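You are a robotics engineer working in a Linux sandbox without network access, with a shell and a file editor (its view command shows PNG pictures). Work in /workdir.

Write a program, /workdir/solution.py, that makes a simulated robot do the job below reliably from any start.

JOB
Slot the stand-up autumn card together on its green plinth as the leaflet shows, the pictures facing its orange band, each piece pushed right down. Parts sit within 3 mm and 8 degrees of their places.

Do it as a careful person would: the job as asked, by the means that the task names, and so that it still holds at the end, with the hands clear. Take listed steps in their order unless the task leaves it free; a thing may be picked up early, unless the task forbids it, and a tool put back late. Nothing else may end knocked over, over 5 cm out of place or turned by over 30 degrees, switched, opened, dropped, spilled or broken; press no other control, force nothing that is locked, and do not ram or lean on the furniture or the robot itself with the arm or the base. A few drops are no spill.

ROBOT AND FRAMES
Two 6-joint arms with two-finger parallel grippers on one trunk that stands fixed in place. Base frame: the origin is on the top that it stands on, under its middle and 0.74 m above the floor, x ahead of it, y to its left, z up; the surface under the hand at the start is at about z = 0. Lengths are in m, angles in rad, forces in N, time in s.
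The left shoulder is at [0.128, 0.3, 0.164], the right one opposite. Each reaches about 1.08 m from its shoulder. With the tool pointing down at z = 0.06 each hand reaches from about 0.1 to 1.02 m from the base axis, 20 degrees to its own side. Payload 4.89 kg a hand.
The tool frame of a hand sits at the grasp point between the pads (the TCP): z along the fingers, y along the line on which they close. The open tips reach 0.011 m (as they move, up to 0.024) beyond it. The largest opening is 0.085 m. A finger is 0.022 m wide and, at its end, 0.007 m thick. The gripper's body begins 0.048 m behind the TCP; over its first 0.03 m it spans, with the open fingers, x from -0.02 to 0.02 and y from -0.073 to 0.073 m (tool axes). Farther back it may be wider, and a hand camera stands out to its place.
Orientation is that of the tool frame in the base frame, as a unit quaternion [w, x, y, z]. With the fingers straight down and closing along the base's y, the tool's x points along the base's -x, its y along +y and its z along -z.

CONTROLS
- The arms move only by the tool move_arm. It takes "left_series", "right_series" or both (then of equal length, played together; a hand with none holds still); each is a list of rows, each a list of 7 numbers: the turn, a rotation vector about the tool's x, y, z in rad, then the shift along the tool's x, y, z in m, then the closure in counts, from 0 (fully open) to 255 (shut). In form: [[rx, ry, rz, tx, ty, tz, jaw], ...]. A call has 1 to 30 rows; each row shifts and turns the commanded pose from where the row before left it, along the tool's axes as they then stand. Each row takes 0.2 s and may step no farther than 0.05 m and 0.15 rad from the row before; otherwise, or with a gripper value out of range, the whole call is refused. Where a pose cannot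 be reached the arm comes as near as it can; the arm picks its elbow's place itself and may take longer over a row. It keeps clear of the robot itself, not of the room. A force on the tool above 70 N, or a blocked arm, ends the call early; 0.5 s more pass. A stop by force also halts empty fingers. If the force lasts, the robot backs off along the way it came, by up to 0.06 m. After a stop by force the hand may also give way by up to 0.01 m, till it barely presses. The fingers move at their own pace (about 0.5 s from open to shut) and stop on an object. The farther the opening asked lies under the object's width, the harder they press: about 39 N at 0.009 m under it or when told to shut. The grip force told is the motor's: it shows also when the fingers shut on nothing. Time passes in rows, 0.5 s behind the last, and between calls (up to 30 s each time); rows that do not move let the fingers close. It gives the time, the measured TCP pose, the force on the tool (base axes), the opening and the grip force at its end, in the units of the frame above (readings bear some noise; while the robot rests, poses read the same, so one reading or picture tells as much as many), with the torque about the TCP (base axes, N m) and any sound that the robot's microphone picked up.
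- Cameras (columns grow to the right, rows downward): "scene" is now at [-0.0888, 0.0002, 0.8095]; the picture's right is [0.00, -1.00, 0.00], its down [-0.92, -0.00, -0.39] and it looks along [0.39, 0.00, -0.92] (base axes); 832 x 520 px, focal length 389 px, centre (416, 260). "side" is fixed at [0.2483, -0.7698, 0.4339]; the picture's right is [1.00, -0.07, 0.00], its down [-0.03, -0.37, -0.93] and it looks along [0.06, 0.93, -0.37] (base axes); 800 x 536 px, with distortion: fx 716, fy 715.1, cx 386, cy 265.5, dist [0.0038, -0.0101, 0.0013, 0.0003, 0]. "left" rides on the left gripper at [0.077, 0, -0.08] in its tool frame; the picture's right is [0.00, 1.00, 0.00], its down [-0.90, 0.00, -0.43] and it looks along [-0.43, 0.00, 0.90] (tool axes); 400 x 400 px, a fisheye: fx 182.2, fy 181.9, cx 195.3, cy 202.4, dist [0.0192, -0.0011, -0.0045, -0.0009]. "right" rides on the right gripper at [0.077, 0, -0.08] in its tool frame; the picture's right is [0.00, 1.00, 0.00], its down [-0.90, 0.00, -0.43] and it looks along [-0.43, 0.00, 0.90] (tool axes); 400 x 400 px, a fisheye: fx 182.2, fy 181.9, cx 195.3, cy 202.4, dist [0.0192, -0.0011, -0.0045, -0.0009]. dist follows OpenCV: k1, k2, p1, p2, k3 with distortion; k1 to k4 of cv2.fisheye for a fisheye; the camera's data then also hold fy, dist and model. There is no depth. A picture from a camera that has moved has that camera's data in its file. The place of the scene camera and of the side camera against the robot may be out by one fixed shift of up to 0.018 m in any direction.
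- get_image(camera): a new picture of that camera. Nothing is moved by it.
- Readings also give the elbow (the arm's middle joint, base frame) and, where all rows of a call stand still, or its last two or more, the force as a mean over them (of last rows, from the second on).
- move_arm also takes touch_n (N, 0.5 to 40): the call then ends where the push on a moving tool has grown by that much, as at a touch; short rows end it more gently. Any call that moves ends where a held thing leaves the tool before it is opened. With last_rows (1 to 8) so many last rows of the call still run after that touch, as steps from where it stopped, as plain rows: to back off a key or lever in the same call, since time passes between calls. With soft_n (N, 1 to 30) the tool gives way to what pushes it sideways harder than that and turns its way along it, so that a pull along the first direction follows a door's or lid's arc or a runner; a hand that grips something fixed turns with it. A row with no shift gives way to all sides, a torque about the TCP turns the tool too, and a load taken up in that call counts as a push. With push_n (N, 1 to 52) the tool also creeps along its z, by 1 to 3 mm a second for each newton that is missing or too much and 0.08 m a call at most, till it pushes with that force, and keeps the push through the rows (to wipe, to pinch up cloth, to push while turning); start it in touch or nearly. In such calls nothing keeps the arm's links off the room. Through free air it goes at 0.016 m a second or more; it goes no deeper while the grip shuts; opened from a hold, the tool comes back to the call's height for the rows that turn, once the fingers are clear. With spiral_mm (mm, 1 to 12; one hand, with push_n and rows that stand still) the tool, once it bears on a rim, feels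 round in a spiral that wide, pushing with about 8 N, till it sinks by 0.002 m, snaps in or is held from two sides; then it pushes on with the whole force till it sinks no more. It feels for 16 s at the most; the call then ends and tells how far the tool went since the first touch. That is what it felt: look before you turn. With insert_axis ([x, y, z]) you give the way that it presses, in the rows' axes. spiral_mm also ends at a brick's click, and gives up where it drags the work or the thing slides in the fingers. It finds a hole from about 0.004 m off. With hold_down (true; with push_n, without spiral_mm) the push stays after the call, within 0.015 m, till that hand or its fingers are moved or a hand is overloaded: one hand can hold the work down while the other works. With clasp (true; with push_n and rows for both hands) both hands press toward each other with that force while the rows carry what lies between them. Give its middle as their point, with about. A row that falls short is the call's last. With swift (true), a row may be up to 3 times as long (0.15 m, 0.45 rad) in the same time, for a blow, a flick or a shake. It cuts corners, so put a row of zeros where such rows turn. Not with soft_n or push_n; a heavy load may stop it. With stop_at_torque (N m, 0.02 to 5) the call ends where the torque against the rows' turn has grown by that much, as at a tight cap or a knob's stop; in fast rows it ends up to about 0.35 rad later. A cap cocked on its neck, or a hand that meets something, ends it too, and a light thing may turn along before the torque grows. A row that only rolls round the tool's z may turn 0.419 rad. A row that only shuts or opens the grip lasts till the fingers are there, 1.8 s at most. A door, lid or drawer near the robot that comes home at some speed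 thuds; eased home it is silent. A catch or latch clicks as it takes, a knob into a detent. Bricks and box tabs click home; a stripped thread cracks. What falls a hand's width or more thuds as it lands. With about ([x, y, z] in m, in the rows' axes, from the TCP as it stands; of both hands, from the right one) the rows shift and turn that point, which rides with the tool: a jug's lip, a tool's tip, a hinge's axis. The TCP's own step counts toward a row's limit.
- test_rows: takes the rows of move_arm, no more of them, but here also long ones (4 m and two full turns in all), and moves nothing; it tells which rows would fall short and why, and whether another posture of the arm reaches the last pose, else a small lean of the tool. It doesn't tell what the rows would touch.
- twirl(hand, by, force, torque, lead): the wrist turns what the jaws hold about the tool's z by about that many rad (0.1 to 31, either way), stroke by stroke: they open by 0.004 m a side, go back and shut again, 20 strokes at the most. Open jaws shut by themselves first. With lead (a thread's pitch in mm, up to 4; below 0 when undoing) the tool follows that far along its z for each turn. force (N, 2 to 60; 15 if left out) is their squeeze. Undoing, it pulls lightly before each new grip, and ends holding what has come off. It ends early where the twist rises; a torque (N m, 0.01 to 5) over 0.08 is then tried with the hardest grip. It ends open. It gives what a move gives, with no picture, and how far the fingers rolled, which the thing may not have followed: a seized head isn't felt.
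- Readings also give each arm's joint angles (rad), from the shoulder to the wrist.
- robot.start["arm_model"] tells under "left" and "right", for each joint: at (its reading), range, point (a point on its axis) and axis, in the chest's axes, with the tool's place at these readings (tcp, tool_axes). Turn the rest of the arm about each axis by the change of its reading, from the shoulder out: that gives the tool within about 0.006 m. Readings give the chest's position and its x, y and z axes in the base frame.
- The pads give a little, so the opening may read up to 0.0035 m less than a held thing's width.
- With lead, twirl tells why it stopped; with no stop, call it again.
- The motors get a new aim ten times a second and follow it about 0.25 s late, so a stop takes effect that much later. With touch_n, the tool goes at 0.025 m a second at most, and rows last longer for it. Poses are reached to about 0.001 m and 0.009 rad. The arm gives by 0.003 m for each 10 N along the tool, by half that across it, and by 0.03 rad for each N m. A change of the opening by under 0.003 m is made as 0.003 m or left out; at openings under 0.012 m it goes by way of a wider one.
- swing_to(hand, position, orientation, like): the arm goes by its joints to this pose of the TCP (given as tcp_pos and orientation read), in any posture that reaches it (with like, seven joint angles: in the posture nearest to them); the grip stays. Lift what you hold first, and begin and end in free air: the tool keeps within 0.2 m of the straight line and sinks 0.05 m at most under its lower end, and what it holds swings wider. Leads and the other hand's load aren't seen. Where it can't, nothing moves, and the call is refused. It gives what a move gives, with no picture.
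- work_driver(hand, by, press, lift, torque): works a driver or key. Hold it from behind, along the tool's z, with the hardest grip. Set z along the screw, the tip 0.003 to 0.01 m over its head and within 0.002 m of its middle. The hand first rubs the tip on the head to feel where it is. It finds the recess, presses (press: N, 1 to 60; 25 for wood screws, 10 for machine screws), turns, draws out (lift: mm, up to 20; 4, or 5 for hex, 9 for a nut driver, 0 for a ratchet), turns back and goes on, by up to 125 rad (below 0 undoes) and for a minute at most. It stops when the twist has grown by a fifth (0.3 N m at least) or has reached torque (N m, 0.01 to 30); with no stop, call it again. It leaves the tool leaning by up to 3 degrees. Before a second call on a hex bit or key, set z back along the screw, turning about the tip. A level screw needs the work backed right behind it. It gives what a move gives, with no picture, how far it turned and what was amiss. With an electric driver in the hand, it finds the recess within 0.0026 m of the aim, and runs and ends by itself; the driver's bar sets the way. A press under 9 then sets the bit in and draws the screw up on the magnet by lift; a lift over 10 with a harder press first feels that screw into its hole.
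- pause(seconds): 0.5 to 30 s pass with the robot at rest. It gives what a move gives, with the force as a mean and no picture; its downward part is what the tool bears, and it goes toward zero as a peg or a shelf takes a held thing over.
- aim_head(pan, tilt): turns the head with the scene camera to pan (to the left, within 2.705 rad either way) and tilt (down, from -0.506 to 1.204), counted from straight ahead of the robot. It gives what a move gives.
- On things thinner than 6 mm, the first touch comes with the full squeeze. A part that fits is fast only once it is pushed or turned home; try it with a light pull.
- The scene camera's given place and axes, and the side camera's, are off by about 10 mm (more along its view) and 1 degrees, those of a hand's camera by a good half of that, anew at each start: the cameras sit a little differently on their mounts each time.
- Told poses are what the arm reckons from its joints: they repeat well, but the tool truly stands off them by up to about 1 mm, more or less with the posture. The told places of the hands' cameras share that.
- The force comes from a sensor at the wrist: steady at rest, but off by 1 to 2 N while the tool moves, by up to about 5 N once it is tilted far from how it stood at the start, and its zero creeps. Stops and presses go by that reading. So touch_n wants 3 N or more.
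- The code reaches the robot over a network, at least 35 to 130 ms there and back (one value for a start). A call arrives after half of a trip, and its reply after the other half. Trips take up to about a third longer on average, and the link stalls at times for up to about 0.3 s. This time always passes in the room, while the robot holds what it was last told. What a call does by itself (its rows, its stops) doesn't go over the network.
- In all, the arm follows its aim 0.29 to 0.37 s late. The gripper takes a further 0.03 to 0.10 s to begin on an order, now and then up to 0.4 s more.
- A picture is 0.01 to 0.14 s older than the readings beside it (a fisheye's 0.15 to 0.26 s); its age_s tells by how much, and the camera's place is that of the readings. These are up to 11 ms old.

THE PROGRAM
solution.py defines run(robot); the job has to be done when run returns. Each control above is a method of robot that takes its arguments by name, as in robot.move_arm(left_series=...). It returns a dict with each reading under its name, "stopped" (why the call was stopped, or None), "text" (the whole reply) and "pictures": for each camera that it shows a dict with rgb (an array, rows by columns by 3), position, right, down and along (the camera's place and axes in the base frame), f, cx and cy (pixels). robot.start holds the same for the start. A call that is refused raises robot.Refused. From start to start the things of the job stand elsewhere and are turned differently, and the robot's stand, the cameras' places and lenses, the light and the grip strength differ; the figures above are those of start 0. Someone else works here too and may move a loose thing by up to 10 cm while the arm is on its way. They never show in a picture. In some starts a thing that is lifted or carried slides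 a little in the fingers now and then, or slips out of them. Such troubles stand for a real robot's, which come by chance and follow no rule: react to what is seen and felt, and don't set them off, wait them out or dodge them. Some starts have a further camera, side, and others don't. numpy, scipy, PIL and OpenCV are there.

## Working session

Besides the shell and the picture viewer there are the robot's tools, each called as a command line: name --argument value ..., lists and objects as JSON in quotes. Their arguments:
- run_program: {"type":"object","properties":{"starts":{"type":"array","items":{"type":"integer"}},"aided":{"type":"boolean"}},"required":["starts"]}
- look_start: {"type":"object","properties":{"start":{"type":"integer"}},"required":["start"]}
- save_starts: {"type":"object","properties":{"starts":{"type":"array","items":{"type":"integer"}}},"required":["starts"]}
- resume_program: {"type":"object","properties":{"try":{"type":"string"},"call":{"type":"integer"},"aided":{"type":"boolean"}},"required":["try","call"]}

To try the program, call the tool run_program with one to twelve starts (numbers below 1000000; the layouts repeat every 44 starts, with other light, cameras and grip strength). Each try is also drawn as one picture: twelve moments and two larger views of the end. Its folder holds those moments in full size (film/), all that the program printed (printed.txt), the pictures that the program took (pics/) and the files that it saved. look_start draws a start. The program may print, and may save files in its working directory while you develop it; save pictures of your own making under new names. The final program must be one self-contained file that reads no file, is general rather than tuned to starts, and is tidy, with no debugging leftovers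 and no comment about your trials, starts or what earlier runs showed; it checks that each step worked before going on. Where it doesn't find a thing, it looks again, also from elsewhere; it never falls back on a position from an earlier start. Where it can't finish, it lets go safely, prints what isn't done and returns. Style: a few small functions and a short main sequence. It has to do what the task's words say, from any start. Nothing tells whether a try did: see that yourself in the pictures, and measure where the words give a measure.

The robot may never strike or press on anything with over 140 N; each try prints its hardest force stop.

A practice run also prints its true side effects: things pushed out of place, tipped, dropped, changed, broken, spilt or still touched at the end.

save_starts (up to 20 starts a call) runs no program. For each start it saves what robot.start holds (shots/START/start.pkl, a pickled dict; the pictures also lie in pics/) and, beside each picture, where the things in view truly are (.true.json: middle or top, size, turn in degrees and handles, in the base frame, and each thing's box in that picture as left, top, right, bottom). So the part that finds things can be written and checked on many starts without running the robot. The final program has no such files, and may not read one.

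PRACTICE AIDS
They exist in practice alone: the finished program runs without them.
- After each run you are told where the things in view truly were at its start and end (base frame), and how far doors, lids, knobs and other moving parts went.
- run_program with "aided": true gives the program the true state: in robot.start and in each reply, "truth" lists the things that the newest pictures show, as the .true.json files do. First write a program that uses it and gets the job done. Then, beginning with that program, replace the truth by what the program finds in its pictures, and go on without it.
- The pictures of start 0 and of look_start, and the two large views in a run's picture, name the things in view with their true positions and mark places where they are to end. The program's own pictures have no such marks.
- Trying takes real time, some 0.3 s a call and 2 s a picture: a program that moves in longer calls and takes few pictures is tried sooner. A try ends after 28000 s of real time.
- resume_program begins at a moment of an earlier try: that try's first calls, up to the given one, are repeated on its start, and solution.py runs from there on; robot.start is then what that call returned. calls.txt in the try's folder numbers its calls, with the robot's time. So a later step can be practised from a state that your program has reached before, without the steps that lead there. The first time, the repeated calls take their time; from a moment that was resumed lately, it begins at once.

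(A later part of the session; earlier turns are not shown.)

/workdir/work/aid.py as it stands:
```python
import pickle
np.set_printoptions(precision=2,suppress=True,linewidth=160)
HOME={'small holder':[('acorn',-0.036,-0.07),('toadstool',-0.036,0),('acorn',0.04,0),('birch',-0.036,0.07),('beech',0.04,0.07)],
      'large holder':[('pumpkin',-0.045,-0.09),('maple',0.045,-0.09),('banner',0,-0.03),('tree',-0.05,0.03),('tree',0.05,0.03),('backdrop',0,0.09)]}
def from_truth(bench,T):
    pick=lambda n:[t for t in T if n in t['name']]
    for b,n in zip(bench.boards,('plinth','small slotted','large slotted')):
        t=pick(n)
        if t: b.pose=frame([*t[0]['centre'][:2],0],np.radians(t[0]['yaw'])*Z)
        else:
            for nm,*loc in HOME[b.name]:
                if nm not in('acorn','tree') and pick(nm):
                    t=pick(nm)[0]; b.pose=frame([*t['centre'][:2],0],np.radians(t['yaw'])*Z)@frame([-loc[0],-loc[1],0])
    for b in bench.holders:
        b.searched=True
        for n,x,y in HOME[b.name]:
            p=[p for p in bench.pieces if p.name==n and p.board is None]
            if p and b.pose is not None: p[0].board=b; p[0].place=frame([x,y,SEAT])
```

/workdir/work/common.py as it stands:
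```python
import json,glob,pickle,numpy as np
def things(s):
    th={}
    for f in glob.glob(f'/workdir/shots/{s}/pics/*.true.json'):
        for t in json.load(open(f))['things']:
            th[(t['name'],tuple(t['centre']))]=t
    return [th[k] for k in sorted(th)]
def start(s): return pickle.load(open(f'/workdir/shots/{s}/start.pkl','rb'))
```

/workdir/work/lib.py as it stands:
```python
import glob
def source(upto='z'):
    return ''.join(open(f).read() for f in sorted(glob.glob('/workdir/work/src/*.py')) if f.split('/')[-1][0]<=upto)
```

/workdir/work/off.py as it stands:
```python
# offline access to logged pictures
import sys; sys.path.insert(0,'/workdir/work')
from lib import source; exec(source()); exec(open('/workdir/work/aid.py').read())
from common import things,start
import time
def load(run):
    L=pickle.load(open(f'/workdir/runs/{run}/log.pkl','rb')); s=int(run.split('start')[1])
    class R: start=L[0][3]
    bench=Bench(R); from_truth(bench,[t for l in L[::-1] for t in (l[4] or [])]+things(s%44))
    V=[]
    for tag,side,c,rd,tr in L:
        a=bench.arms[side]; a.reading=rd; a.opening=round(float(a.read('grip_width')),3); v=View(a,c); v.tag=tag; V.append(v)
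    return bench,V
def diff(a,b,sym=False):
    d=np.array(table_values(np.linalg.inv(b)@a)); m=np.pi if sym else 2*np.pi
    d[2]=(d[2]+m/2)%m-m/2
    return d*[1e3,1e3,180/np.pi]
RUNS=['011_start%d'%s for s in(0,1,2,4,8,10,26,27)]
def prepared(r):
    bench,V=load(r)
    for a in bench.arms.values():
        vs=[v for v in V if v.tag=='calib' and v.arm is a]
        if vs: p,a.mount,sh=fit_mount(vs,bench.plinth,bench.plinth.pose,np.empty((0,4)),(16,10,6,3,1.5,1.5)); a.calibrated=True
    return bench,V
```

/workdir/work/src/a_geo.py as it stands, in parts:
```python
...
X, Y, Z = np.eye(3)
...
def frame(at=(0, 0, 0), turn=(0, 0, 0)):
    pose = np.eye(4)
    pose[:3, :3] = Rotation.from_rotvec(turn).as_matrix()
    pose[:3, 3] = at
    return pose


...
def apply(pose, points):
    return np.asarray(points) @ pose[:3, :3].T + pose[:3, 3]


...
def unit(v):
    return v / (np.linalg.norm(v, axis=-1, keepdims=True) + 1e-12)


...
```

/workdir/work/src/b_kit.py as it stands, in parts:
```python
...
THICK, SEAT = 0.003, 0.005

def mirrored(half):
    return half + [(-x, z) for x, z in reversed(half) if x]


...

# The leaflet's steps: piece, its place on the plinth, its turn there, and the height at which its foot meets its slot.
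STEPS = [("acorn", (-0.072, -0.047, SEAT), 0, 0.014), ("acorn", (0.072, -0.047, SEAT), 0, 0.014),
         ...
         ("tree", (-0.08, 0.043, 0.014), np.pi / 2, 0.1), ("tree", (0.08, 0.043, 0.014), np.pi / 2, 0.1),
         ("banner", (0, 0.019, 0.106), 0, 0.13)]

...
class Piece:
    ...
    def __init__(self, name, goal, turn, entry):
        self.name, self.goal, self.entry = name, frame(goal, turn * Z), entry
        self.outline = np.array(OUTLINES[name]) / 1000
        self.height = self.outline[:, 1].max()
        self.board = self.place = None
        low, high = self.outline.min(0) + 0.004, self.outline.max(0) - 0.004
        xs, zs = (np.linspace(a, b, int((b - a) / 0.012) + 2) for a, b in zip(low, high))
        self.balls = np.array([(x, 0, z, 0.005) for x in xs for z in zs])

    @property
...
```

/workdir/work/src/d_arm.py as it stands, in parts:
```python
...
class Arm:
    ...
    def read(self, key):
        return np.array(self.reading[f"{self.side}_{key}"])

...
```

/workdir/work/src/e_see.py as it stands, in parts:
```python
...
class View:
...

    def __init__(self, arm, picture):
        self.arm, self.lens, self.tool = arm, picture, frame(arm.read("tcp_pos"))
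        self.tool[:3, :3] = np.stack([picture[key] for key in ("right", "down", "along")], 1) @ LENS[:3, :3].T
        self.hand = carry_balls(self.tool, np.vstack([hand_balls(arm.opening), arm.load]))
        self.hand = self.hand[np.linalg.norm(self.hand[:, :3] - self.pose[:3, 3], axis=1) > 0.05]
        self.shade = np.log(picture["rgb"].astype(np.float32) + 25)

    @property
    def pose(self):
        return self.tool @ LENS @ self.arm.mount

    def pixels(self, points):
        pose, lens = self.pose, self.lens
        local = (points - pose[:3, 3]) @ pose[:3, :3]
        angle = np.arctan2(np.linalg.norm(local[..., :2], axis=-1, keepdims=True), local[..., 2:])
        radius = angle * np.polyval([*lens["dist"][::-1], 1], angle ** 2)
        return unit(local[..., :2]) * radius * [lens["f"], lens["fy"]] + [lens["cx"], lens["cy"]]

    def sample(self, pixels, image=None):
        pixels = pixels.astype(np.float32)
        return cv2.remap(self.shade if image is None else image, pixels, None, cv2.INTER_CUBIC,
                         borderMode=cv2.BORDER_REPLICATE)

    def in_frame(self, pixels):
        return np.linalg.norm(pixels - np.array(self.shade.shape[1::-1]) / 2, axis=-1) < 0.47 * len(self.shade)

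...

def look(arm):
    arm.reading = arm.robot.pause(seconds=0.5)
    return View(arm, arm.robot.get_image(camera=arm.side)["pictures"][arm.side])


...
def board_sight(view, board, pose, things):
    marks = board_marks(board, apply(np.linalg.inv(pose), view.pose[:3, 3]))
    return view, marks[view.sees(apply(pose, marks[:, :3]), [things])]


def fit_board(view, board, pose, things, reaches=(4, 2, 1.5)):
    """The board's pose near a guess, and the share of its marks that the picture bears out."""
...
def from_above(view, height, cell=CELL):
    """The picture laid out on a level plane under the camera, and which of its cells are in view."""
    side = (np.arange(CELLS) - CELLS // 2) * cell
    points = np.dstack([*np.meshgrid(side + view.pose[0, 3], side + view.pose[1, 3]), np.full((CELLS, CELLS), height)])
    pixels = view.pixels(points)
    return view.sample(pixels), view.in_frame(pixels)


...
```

View /workdir/work/a.png

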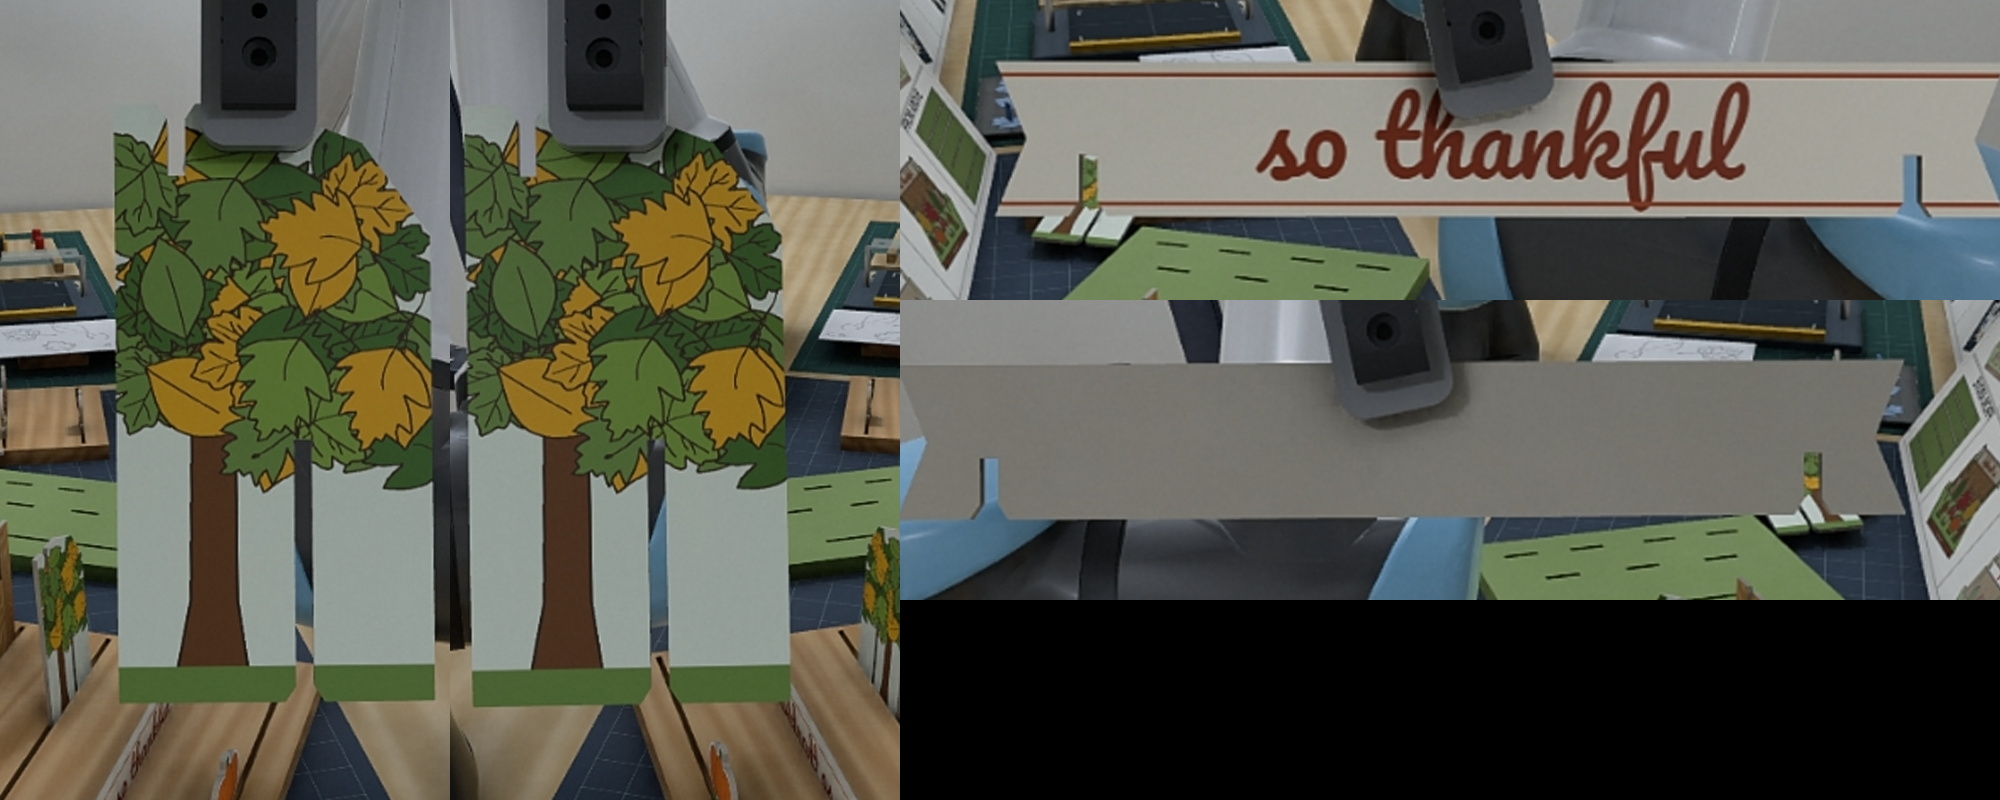

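```bash
cd /workdir/work; python - <<'E'
s=open('src/b_kit.py').read()
a=s.index('def mirrored'); b=s.index("# The leaflet's steps")
s=s[:a]+'''def outline(right, left=None):
    """A closed outline (m) from its right and left side, each given from below as x, z, x, z ... (mm)."""
    right, left = (np.reshape(side, (-1, 2)) / 1000 for side in (right, left or right))
    return np.vstack([right, left[::-1] * [-1, 1]])


FOOT = [9, 0, 11, 3, 11, 10, 14, 10, 14, 17.7]
OUTLINES = {
    "acorn": outline(FOOT + [7.7, 17.7, 11.2, 23.7, 12.6, 31, 11.7, 38, 6, 43, 2.5, 44.5, 0.5, 48],
                     FOOT + [10.8, 17.7, 12.6, 23.7, 12.8, 31, 10.7, 37.5, 5, 43.5, 2, 45]),
    "pumpkin": outline(FOOT + [19, 21.5, 22.3, 27.5, 22.9, 33, 21, 39.5, 16.5, 44, 10, 46, 4, 46, 4, 52.5]),
    "toadstool": outline(FOOT + [6.5, 17.7, 6.5, 30.2, 19.6, 30.2, 19.4, 34, 17.3, 41, 13, 47, 7, 50.8, 2, 52]),
    "birch": outline(FOOT + [4, 17.7, 4, 29, 17.4, 31.7, 23.5, 36.6, 24.7, 41.2, 21, 43, 24, 47, 24, 52, 20, 54, 22, 61,
                             22, 64.3, 17, 64.3, 17, 69.6, 14.2, 73.6, 12.7, 79.5, 10.5, 82, 3.7, 77.5],
                     FOOT + [4, 17.7, 4, 28, 7.7, 28.7, 14, 35.6, 21, 46.3, 24.7, 58, 23, 61.3, 15.2, 59, 15.6, 72,
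                             13.7, 73.4, 9, 71.5, 7, 78.5]),
    "maple": outline(FOOT + [4, 17.7, 4, 29.7, 8.2, 28.8, 17, 30.7, 21, 34, 20.6, 38.2, 24.8, 41.3, 28.3, 51.3, 21, 56.4,
                             21, 62.5, 18, 66.4, 16, 76, 14, 77.3, 1, 75],
                     FOOT + [4, 17.7, 4, 32, 6, 34.4, 13, 34.5, 20.7, 37.4, 24.8, 43.6, 25.2, 48.6, 28.3, 58, 22.3, 59.6,
                             20.7, 67.4, 17, 69.3, 12, 74.7, 3.3, 70]),
    "beech": outline(FOOT + [4, 17.7, 4, 35.8, 11, 41.3, 16.3, 49, 17.8, 58, 16, 68.4, 11.2, 75.5, 4, 84],
                     FOOT + [4, 17.7, 4, 28.5, 6, 28.5, 13.4, 41, 17.3, 52, 17.8, 59, 16, 67.4, 11.4, 74]),
    "backdrop": outline([48, 0, 50, 3, 50, 10, 95, 10, 95, 95, 83.7, 95, 81.7, 92, 81.7, 60, 78.3, 60, 78.3, 92, 76.3, 95]),
    "tree": outline([0, 50.6, 1.7, 50.6, 1.7, 3, 3.7, 0, 25, 0, 25, 90, 6, 110, -3, 116],
                    [1.7, 50.6, 1.7, 3, 3.7, 0, 36, 0, 36, 116, 27.7, 116, 25.7, 113, 25.7, 102, 22.3, 102, 22.3, 113,
                     20.3, 116]),
    "banner": outline([76.3, 0, 78.3, 3, 78.3, 12, 81.7, 12, 81.7, 3, 83.7, 0, 98, 0, 93, 15, 98, 30]),
}

'''+s[b:]
s=s.replace("0.019, 0.106)","0.019, 0.104)")
s=s.replace("self.outline = np.array(OUTLINES[name]) / 1000","self.outline = OUTLINES[name]")
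s=s.replace('''        self.balls = np.array([(x, 0, z, 0.005) for x in xs for z in zs])
''','''        self.balls = np.array([(x, 0, z, 0.005) for x in xs for z in zs if self.inside(x, z) > -0.003])
        sides = zip(self.outline, np.roll(self.outline, -1, 0) - self.outline)
        self.rim = np.array([(x, 0, z, *unit(np.insert(side, 1, 0))) for corner, side in sides
                             for count in [round(np.linalg.norm(side) / 0.003)] for k in range(count)
                             for x, z in [corner + side * (k + 0.5) / count]])

    def inside(self, x, z):
        """How far the point lies within the outline."""
        return cv2.pointPolygonTest(self.outline.astype(np.float32) * 1000, (x * 1000, z * 1000), True) / 1000
''')
open('src/b_kit.py','w').write(s)

s=open('src/e_see.py').read()
a=s.index('    def in_frame'); b=s.index('def look(')
s=s[:a]+'''    def depths(self, things=()):
        """For each pixel, how far off the nearest ball of the hand and the things is; 0 outside the lens's circle."""
        height, width = self.shade.shape[:2]
        depths = cv2.circle(np.zeros((height, width), np.float32), (width // 2, height // 2), int(0.48 * height), 9, -1)
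        balls = np.vstack([self.hand, *things])
        away, pixels = np.linalg.norm(balls[:, :3] - self.pose[:3, 3], axis=1), self.pixels(balls[:, :3])
        for k in np.argsort(-away):
            radius = (balls[k, 3] + 0.002) / away[k] * self.lens["f"]
            cv2.circle(depths, np.round(pixels[k]).astype(int), round(radius), float(away[k]), -1)
        return depths

    def sees(self, points, depths):
        """Which of these rows of points are in the picture with nothing before them."""
        nearest = cv2.remap(depths, self.pixels(points).astype(np.float32), None, cv2.INTER_NEAREST)
        return np.linalg.norm(points - self.pose[:3, 3], axis=-1) < nearest - 0.002


'''+s[b:]
s=s.replace("marks[view.sees(apply(pose, marks[:, :3]), [things])]","marks[view.sees(apply(pose, marks[None, :, :3]), view.depths([things]))[0]]")
s=s.replace('''    pixels = view.pixels(points)
    return view.sample(pixels), view.in_frame(pixels)''','''    return view.sample(view.pixels(points)), view.sees(points, view.depths())''')
s=s.replace('''+ 25)

    @property''','''+ 25)
        self.slopes = [cv2.Sobel(self.shade, -1, *order, scale=1 / 8) for order in ((1, 0), (0, 1))]

    @property''')
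s+='''

def rim_match(view, piece, poses, depths, foot=0.0):
    """For each pose of the piece: the summed sharpness of the picture along its silhouette, and the length in view."""
    rim = piece.rim[piece.rim[:, 2] > foot]
    turn, at = np.swapaxes(poses[:, :3, :3], 1, 2), poses[:, None, :3, 3]
    eye = (view.pose[:3, 3] - at) @ poses[:, :3, :3]
    wall_seen = np.sum((eye - rim[:, :3]) * np.cross(rim[:, 3:], Y), -1, keepdims=True) < 0
    points = (rim[:, :3] + THICK / 2 * Y * np.sign(eye[..., 1:2]) * np.where(wall_seen, -1, 1)) @ turn + at
    pixels = view.pixels(points)
    along = view.pixels(points + 0.001 * rim[:, 3:] @ turn) - pixels
    weight = np.linalg.norm(along, axis=-1) * view.sees(points, depths)
    u, v = np.moveaxis(unit(along)[..., None], -2, 0)
    right, down = (view.sample(pixels, slope) for slope in view.slopes)
    sharp = np.linalg.norm(down * u - right * v, axis=-1) - 0.7 * np.linalg.norm(right * u + down * v, axis=-1)
    return (weight * np.tanh(np.maximum(sharp, 0) / 0.15)).sum(1), weight.sum(1)


def match(sights, piece, places, foot=0.0):
    """How well (0 to 1) the piece matches at each place, over sights (view, frame of the places, depths)."""
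    sharp, length = np.sum([rim_match(view, piece, base @ places, depths, foot) for view, base, depths in sights], 0)
    return sharp / (length + 5)
'''
open('src/e_see.py','w').write(s)
E
cat > t5.py <<'E'
from off import *
for r in RUNS:
    bench,V=prepared(r); t=time.time(); out=[]
    for h in bench.holders:
        S=[(v,fit_board(v,h,h.pose,np.empty((0,4)))[0],v.depths()) for v in V if v.tag==h.name and v.arm.calibrated]
        for pc in {p.name:p for p in bench.pieces}.values():
            res=[]
            for _,y,l in h.slots:
                half=l/2-(0.01 if pc.name not in('backdrop','banner','tree') else 0.03)
                xs=np.arange(-half,half,0.001)
                for f in(0,np.pi):
                    P=np.tile(frame([0,y,SEAT],f*Z),(len(xs),1,1)); P[:,0,3]=xs
                    sc=match(S,pc,P,0.011); res+=[(s,x,y,f) for s,x in zip(sc,xs)]
            res=np.array(res); true=[(x,y) for n,x,y in HOME[h.name] if n==pc.name]
            near=np.zeros(len(res),bool); txt=pc.name[:5]
            for x,y in true:
                m=(np.abs(res[:,1]-x)<0.013)&(res[:,2]==y); near|=m
                b=max(res[m&(res[:,3]==0)].tolist()); f=max(res[m&(res[:,3]>0)].tolist())
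                txt+=' %.2f(%+.0f,f%.2f)'%(b[0],(b[1]-x)*1e3,f[0])
            out.append(txt+' x%.2f'%res[~near,0].max())
        out.append('\n     ')
    print(r[4:],'; '.join(out[:-1]),'%.0fs'%(time.time()-t))
E
python t5.py
```

```text
start0 acorn 0.45(-1,f0.44) 0.46(-1,f0.48) x0.46; pumpk x0.53; toads 0.65(+0,f0.65) x0.43; birch 0.61(+0,f0.49) x0.41; maple x0.46; beech 0.69(+1,f0.57) x0.46; backd x0.20; tree x0.26; banne x0.32; 
     ; acorn x0.53; pumpk 0.59(+0,f0.59) x0.42; toads x0.42; birch x0.40; maple 0.57(+0,f0.40) x0.40; beech x0.43; backd 0.68(-1,f0.67) x0.54; tree 0.48(-1,f0.40) 0.50(+0,f0.40) x0.39; banne 0.72(-4,f0.72) x0.69 5s
start1 acorn 0.48(+0,f0.48) 0.43(+0,f0.40) x0.51; pumpk x0.48; toads 0.62(+1,f0.62) x0.42; birch 0.61(+0,f0.50) x0.40; maple x0.48; beech 0.65(+1,f0.57) x0.48; backd x0.23; tree x0.26; banne x0.43; 
     ; acorn x0.56; pumpk 0.59(+1,f0.59) x0.51; toads x0.46; birch x0.46; maple 0.66(+0,f0.46) x0.45; beech x0.49; backd 0.76(+0,f0.76) x0.61; tree 0.53(+0,f0.46) 0.51(+0,f0.44) x0.38; banne 0.76(+0,f0.76) x0.71 5s
start2 acorn 0.46(+0,f0.44) 0.36(-1,f0.37) x0.46; pumpk x0.42; toads 0.56(+1,f0.56) x0.40; birch 0.60(+0,f0.48) x0.37; maple x0.49; beech 0.64(+1,f0.49) x0.44; backd x0.17; tree x0.32; banne x0.34; 
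     ; acorn x0.54; pumpk 0.55(+1,f0.55) x0.49; toads x0.43; birch x0.40; maple 0.58(+0,f0.41) x0.40; beech x0.41; backd 0.77(+0,f0.77) x0.65; tree 0.40(+0,f0.37) 0.46(+0,f0.40) x0.36; banne 0.70(-5,f0.70) x0.67 5s
start4 acorn 0.43(+0,f0.47) 0.44(-1,f0.42) x0.48; pumpk x0.47; toads 0.62(+0,f0.62) x0.41; birch 0.63(+0,f0.51) x0.41; maple x0.48; beech 0.66(+0,f0.55) x0.46; backd x0.21; tree x0.28; banne x0.36; 
     ; acorn x0.52; pumpk 0.62(+0,f0.62) x0.50; toads x0.45; birch x0.42; maple 0.57(+0,f0.42) x0.40; beech x0.40; backd 0.72(-1,f0.72) x0.57; tree 0.46(-1,f0.39) 0.47(+0,f0.38) x0.41; banne 0.73(-1,f0.73) x0.70 6s
start8 acorn 0.44(+0,f0.45) 0.41(-1,f0.39) x0.46; pumpk x0.42; toads 0.57(+0,f0.57) x0.39; birch 0.57(+1,f0.47) x0.38; maple x0.44; beech 0.65(+1,f0.54) x0.45; backd x0.23; tree x0.28; banne x0.39; 
     ; acorn x0.55; pumpk 0.55(+0,f0.55) x0.51; toads x0.45; birch x0.41; maple 0.56(+0,f0.40) x0.42; beech x0.41; backd 0.68(+0,f0.68) x0.55; tree 0.46(+0,f0.41) 0.51(+0,f0.43) x0.38; banne 0.75(+0,f0.75) x0.70 6s
start10 acorn 0.38(-1,f0.41) 0.48(-1,f0.50) x0.46; pumpk x0.47; toads 0.64(+0,f0.64) x0.40; birch 0.58(+0,f0.47) x0.43; maple x0.45; beech 0.69(+1,f0.56) x0.47; backd x0.20; tree x0.23; banne x0.35; 
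     ; acorn x0.56; pumpk 0.59(+0,f0.59) x0.52; toads x0.46; birch x0.46; maple 0.60(+0,f0.41) x0.43; beech x0.44; backd 0.65(+0,f0.65) x0.52; tree 0.51(+0,f0.42) 0.51(+0,f0.42) x0.37; banne 0.81(+0,f0.81) x0.75 5s
start26 acorn 0.50(+0,f0.51) 0.39(-1,f0.40) x0.46; pumpk x0.45; toads 0.57(+0,f0.57) x0.43; birch 0.59(+0,f0.49) x0.40; maple x0.47; beech 0.67(+1,f0.58) x0.47; backd x0.29; tree x0.32; banne x0.34; 
     ; acorn x0.55; pumpk 0.42(+0,f0.42) x0.51; toads x0.44; birch x0.37; maple 0.46(+0,f0.35) x0.38; beech x0.38; backd 0.64(+0,f0.64) x0.54; tree 0.47(+0,f0.38) 0.43(+0,f0.40) x0.41; banne 0.61(-1,f0.61) x0.58 4s
start27 acorn 0.37(+0,f0.37) 0.35(+4,f0.32) x0.43; pumpk x0.45; toads 0.55(+0,f0.55) x0.39; birch 0.56(-1,f0.46) x0.34; maple x0.44; beech 0.59(+0,f0.48) x0.45; backd x0.20; tree x0.26; banne x0.31; 
     ; acorn x0.51; pumpk 0.51(+1,f0.51) x0.50; toads x0.43; birch x0.41; maple 0.60(+0,f0.44) x0.40; beech x0.39; backd 0.65(-1,f0.65) x0.55; tree 0.49(+0,f0.40) 0.47(+0,f0.37) x0.35; banne 0.69(+5,f0.69) x0.67 5s
```

```bash
cd /workdir/work; python - <<'E'
s=open('src/e_see.py').read()
a=s.index('def rim_match')
s=s[:a]+'''def rim_match(view, piece, poses, depths, foot):
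    """For each pose of the piece: how sharp the picture is along its silhouette, and how much of that is in view.

    Both are summed apart for the stretches that run along the piece's x in the picture and for those across it."""
    rim = piece.rim[piece.rim[:, 2] > foot]
    turn, at = np.swapaxes(poses[:, :3, :3], 1, 2), poses[:, None, :3, 3]
    eye = (view.pose[:3, 3] - at) @ poses[:, :3, :3]
    wall_seen = np.sum((eye - rim[:, :3]) * np.cross(rim[:, 3:], Y), -1, keepdims=True) < 0
    points = (rim[:, :3] + THICK / 2 * Y * np.sign(eye[..., 1:2]) * np.where(wall_seen, -1, 1)) @ turn + at
    pixels = view.pixels(points)
    along, level = (view.pixels(points + 0.001 * way @ turn) - pixels for way in (rim[:, 3:], X[None]))
    u, v = np.moveaxis(unit(along)[..., None], -2, 0)
    right, down = (view.sample(pixels, slope) for slope in view.slopes)
    sharp = np.linalg.norm(down * u - right * v, axis=-1) - SLANT * np.linalg.norm(right * u + down * v, axis=-1)
    flat = np.sum(unit(along) * unit(level), -1) ** 2
    weights = np.linalg.norm(along, axis=-1) * view.sees(points, depths) * np.array([flat, 1 - flat])
    return (weights * np.tanh(np.maximum(sharp, 0) / SAT)).sum(-1), weights.sum(-1)


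SAT, SLANT = 0.1, 0.7


def match(sights, piece, places, foot=-1.0):
    """How well (0 to 1) the piece matches at each place, over sights (view, frame of the places, depths)."""
    sharp, length = np.sum([rim_match(view, piece, base @ places, depths, foot) for view, base, depths in sights], 0)
    return np.sqrt(np.prod(sharp / (length + 1), 0))
'''
open('src/e_see.py','w').write(s)
E
cat > t5.py <<'E'
import off; from off import *
D=[]
for r in RUNS:
    bench,V=prepared(r)
    D.append((bench,[[(v,fit_board(v,h,h.pose,np.empty((0,4)))[0],v.depths()) for v in V if v.tag==h.name and v.arm.calibrated] for h in bench.holders]))
for off.SAT,off.SLANT in((0.1,0.7),(0.06,1.0),(0.15,1.0)):
  T={}
  for bench,SS in D[::2]+D[-1:]:
    for pc in {p.name:p for p in bench.pieces}.values():
        res=[]
        for k,(h,S) in enumerate(zip(bench.holders,SS)):
            for _,y,l in h.slots:
                half=l/2-(0.01 if pc.name not in('backdrop','banner','tree') else 0.03)
                xs=np.arange(-half,half,0.001)
                for f in(0,np.pi):
                    P=np.tile(frame([0,y,SEAT],f*Z),(len(xs),1,1)); P[:,0,3]=xs
                    sc=match(S,pc,P,0.011); res+=[(s,x,y,f,k) for s,x in zip(sc,xs)]
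        res=np.array(res); true=[(x,y,k) for k,h in enumerate(bench.holders) for n,x,y in HOME[h.name] if n==pc.name]
        near=np.zeros(len(res),bool); bs=[]
        for x,y,k in true:
            m=(np.abs(res[:,1]-x)<0.013)&(res[:,2]==y)&(res[:,4]==k); near|=m
            b=max(res[m&(res[:,3]==0)].tolist()); bs.append((b[0],(b[1]-x)*1e3))
        T.setdefault(pc.name,[]).append('%.2f/%.2f(%+.0f)'%(min(bs)[0],res[~near,0].max(),min(bs)[1]))
  print(off.SAT,off.SLANT)
  for k,v in T.items(): print('  %-10s'%k,*v)
E
time python t5.py
```

```text
0.1 0.7
  acorn      0.54/0.63(-1) 0.46/0.63(-1) 0.51/0.64(-1) 0.49/0.65(-1) 0.43/0.57(+4)
  pumpkin    0.68/0.51(+0) 0.61/0.55(+1) 0.66/0.58(+0) 0.53/0.60(+0) 0.61/0.57(+0)
  toadstool  0.67/0.49(+0) 0.62/0.51(+0) 0.64/0.55(+0) 0.61/0.53(+1) 0.56/0.53(-1)
  birch      0.67/0.47(+0) 0.68/0.49(+0) 0.64/0.49(+0) 0.65/0.47(+0) 0.63/0.47(-1)
  maple      0.64/0.51(+0) 0.69/0.54(+0) 0.66/0.51(+0) 0.60/0.50(+0) 0.71/0.49(+0)
  beech      0.75/0.52(+0) 0.72/0.51(+1) 0.73/0.51(+0) 0.74/0.53(+1) 0.69/0.51(+0)
  backdrop   0.75/0.54(-1) 0.76/0.54(+1) 0.68/0.49(+0) 0.67/0.47(-1) 0.71/0.56(-1)
  tree       0.55/0.45(-1) 0.45/0.42(+0) 0.52/0.44(+0) 0.51/0.48(+0) 0.53/0.41(+0)
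  banner     0.63/0.64(-5) 0.59/0.63(-5) 0.62/0.65(+1) 0.56/0.60(+2) 0.61/0.59(+5)
0.06 1.0
  acorn      0.56/0.63(-1) 0.50/0.63(-1) 0.53/0.63(-1) 0.52/0.67(-1) 0.45/0.57(-1)
  pumpkin    0.68/0.53(+0) 0.61/0.55(+0) 0.68/0.57(+0) 0.57/0.61(+0) 0.62/0.55(+0)
  toadstool  0.67/0.49(+0) 0.66/0.52(+0) 0.68/0.53(+0) 0.64/0.53(+1) 0.59/0.54(+0)
  birch      0.66/0.48(+0) 0.69/0.49(+0) 0.65/0.49(+1) 0.64/0.49(+0) 0.64/0.48(-1)
  maple      0.66/0.50(+0) 0.71/0.55(+0) 0.68/0.52(+0) 0.65/0.50(+0) 0.73/0.49(+0)
  beech      0.77/0.52(+0) 0.74/0.52(+1) 0.76/0.53(+0) 0.76/0.54(+1) 0.74/0.52(+0)
  backdrop   0.78/0.57(-1) 0.79/0.56(+1) 0.70/0.52(+0) 0.72/0.49(-1) 0.75/0.59(-1)
  tree       0.58/0.45(+0) 0.46/0.44(+0) 0.53/0.45(+0) 0.53/0.49(+0) 0.56/0.42(+0)
  banner     0.63/0.65(-6) 0.57/0.63(-6) 0.64/0.68(+0) 0.60/0.62(+2) 0.62/0.59(+5)
0.15 1.0
  acorn      0.39/0.47(-1) 0.32/0.49(-1) 0.37/0.51(-1) 0.34/0.49(-1) 0.29/0.44(+4)
  pumpkin    0.52/0.38(+0) 0.48/0.44(+0) 0.53/0.46(+0) 0.37/0.45(+0) 0.46/0.43(+0)
  toadstool  0.54/0.37(+0) 0.47/0.40(+0) 0.50/0.41(+0) 0.46/0.40(+0) 0.42/0.40(+0)
  birch      0.54/0.35(+0) 0.55/0.34(+0) 0.52/0.35(+1) 0.50/0.34(+0) 0.50/0.33(-1)
  maple      0.50/0.37(+0) 0.55/0.40(+0) 0.54/0.38(+0) 0.44/0.36(+0) 0.57/0.35(+0)
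  beech      0.66/0.39(+0) 0.62/0.37(+1) 0.62/0.39(+0) 0.65/0.39(+1) 0.58/0.38(+0)
  backdrop   0.64/0.42(-1) 0.66/0.44(+1) 0.55/0.38(+0) 0.54/0.37(+0) 0.58/0.44(-1)
  tree       0.45/0.35(-1) 0.33/0.32(+0) 0.41/0.34(+0) 0.38/0.37(+0) 0.41/0.31(+0)
  banner     0.47/0.51(-5) 0.45/0.49(-6) 0.52/0.54(+0) 0.41/0.44(+1) 0.44/0.43(+5)
real	1m39.221s
user	1m38.085s
sys	0m1.128s
```

```bash
cd /workdir/work; python - <<'E'
s=open('src/e_see.py').read()
a=s.index('def rim_match')
s=s[:a]+'''def rim_match(view, piece, poses, depths, foot):
    """For each pose of the piece: how many pixels of its silhouette and white cut edge show, and how many should."""
    rim = piece.rim[piece.rim[:, 2] > foot]
    turn, at = np.swapaxes(poses[:, :3, :3], 1, 2), poses[:, None, :3, 3]
    eye, outward = (view.pose[:3, 3] - at) @ poses[:, :3, :3], np.cross(Y, rim[:, 3:])
    points = rim[:, :3] @ turn + at
    pixels = view.pixels(points)
    along, thick = (view.pixels(points + way @ turn) - pixels for way in (0.003 * rim[:, 3:], THICK / 2 * Y[None]))
    length = np.linalg.norm(along, axis=-1) * view.sees(points, depths)
    along, cut_seen = unit(along), np.sum((eye - rim[:, :3]) * outward, -1) > 0
    across = along[..., ::-1] * [-1, 1]
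    silhouette = pixels + thick * np.sign(eye[..., 1:2]) * np.where(cut_seen, -1, 1)[..., None]
    slopes = np.stack([view.sample(silhouette, slope) for slope in view.slopes], -1)
    steep, slanted = (np.linalg.norm(np.sum(slopes * way[..., None, :], -1), axis=-1) for way in (across, along))
    aside = across * (np.abs(np.sum(thick * across, -1, keepdims=True)) + ASIDE)
    left, middle, right = (view.sample(pixels + side * aside)[..., 2] for side in (-1, 0, 1))
    lit = cut_seen & (outward @ turn[..., 2:])[..., 0].__gt__(0.3)
    shown = np.where(lit, (middle - np.maximum(left, right) * MX - (1 - MX) * np.minimum(left, right)) / RS, (steep - 0.7 * slanted) / SAT)
    return np.sum(length * np.tanh(np.maximum(shown, 0)), -1), length.sum(-1)


SAT, RS, ASIDE, MX = 0.1, 0.1, 1.3, 1.0


def match(sights, piece, places, foot=-1.0):
    """The rim's pixels that show, and that should, for each place, over sights (view, frame of the places, depths)."""
    return np.sum([rim_match(view, piece, base @ places, depths, foot) for view, base, depths in sights], 0)
'''
open('src/e_see.py','w').write(s)
E
cat > t5.py <<'E'
import off; from off import *
D=[]
for r in RUNS[::2]+RUNS[-1:]:
    bench,V=prepared(r)
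    D.append((bench,[[(v,fit_board(v,h,h.pose,np.empty((0,4)))[0],v.depths()) for v in V if v.tag==h.name and v.arm.calibrated] for h in bench.holders]))
for off.SAT,off.RS,off.ASIDE,off.MX in eval(sys.argv[1]):
  T={}
  for bench,SS in D:
    for pc in {p.name:p for p in bench.pieces}.values():
        res=[]
        for k,(h,S) in enumerate(zip(bench.holders,SS)):
            for _,y,l in h.slots:
                half=l/2-(0.01 if pc.name not in('backdrop','banner','tree') else 0.03)
                xs=np.arange(-half,half,0.001)
                for f in(0,):
                    P=np.tile(frame([0,y,SEAT],f*Z),(len(xs),1,1)); P[:,0,3]=xs
                    a,b=match(S,pc,P,0.011); res+=[(s,x,y,f,k) for s,x in zip(a/(b+20),xs)]
        res=np.array(res); true=[(x,y,k) for k,h in enumerate(bench.holders) for n,x,y in HOME[h.name] if n==pc.name]
        near=np.zeros(len(res),bool); bs=[]
        for x,y,k in true:
            m=(np.abs(res[:,1]-x)<0.013)&(res[:,2]==y)&(res[:,4]==k); near|=(np.abs(res[:,1]-x)<0.025)&(res[:,2]==y)&(res[:,4]==k)
            b=max(res[m&(res[:,3]==0)].tolist()); bs.append((b[0],(b[1]-x)*1e3))
        T.setdefault(pc.name,[]).append('%.2f/%.2f(%+.1f)'%(min(bs)[0],res[~near,0].max(),min(bs)[1]))
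  print(off.SAT,off.RS,off.ASIDE,off.MX)
  for k,v in T.items(): print('  %-10s'%k,*v)
E
time python t5.py "[(0.1,0.1,1.3,1),(0.1,0.15,1.5,0.8)]"
```

```text
0.1 0.1 1.3 1
  acorn      0.48/0.43(+0.0) 0.54/0.35(+0.0) 0.51/0.36(-1.0) 0.54/0.33(-1.0) 0.45/0.37(+0.0)
  pumpkin    0.74/0.55(+0.0) 0.61/0.48(+1.0) 0.64/0.41(+1.0) 0.52/0.49(+1.0) 0.66/0.50(+0.0)
  toadstool  0.73/0.39(+0.0) 0.72/0.39(+1.0) 0.74/0.38(+0.0) 0.70/0.38(+1.0) 0.69/0.42(-1.0)
  birch      0.70/0.44(+0.0) 0.67/0.44(+0.0) 0.67/0.43(+0.0) 0.64/0.45(+0.0) 0.67/0.40(+0.0)
  maple      0.69/0.50(+0.0) 0.60/0.53(+1.0) 0.57/0.49(+0.0) 0.53/0.53(+0.0) 0.57/0.49(+0.0)
  beech      0.77/0.52(+0.0) 0.70/0.54(+1.0) 0.73/0.52(+1.0) 0.72/0.56(+1.0) 0.72/0.51(+0.0)
  backdrop   0.70/0.56(-1.0) 0.82/0.68(+1.0) 0.78/0.59(+0.0) 0.71/0.61(-1.0) 0.74/0.55(+0.0)
  tree       0.43/0.32(-1.0) 0.40/0.33(+0.0) 0.46/0.33(-1.0) 0.42/0.33(+0.0) 0.41/0.32(+0.0)
  banner     0.83/0.79(-4.0) 0.81/0.77(-4.0) 0.76/0.70(+0.0) 0.78/0.73(+0.0) 0.80/0.74(-5.0)
0.1 0.15 1.5 0.8
  acorn      0.50/0.46(+0.0) 0.58/0.42(+0.0) 0.59/0.42(-1.0) 0.57/0.36(-1.0) 0.46/0.39(+0.0)
  pumpkin    0.74/0.58(+0.0) 0.64/0.52(+1.0) 0.71/0.47(+1.0) 0.58/0.51(+1.0) 0.68/0.53(+0.0)
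  toadstool  0.75/0.40(+0.0) 0.74/0.39(+1.0) 0.76/0.39(+1.0) 0.71/0.41(+1.0) 0.70/0.43(+0.0)
  birch      0.72/0.47(+0.0) 0.69/0.46(+0.0) 0.69/0.45(+0.0) 0.67/0.46(+0.0) 0.69/0.42(+0.0)
  maple      0.71/0.52(+0.0) 0.65/0.55(+1.0) 0.64/0.51(+0.0) 0.57/0.55(+0.0) 0.62/0.51(+0.0)
  beech      0.78/0.54(+0.0) 0.73/0.55(+1.0) 0.76/0.54(+1.0) 0.74/0.58(+1.0) 0.74/0.53(+0.0)
  backdrop   0.80/0.64(-1.0) 0.82/0.68(+1.0) 0.78/0.60(+0.0) 0.74/0.63(-1.0) 0.77/0.59(-1.0)
  tree       0.44/0.32(-1.0) 0.41/0.34(+0.0) 0.47/0.35(-1.0) 0.45/0.33(+0.0) 0.42/0.32(-1.0)
  banner     0.85/0.79(-4.0) 0.81/0.77(-4.0) 0.79/0.73(-1.0) 0.79/0.74(+0.0) 0.80/0.74(-1.0)
real	0m44.406s
user	0m43.862s
sys	0m0.680s
```

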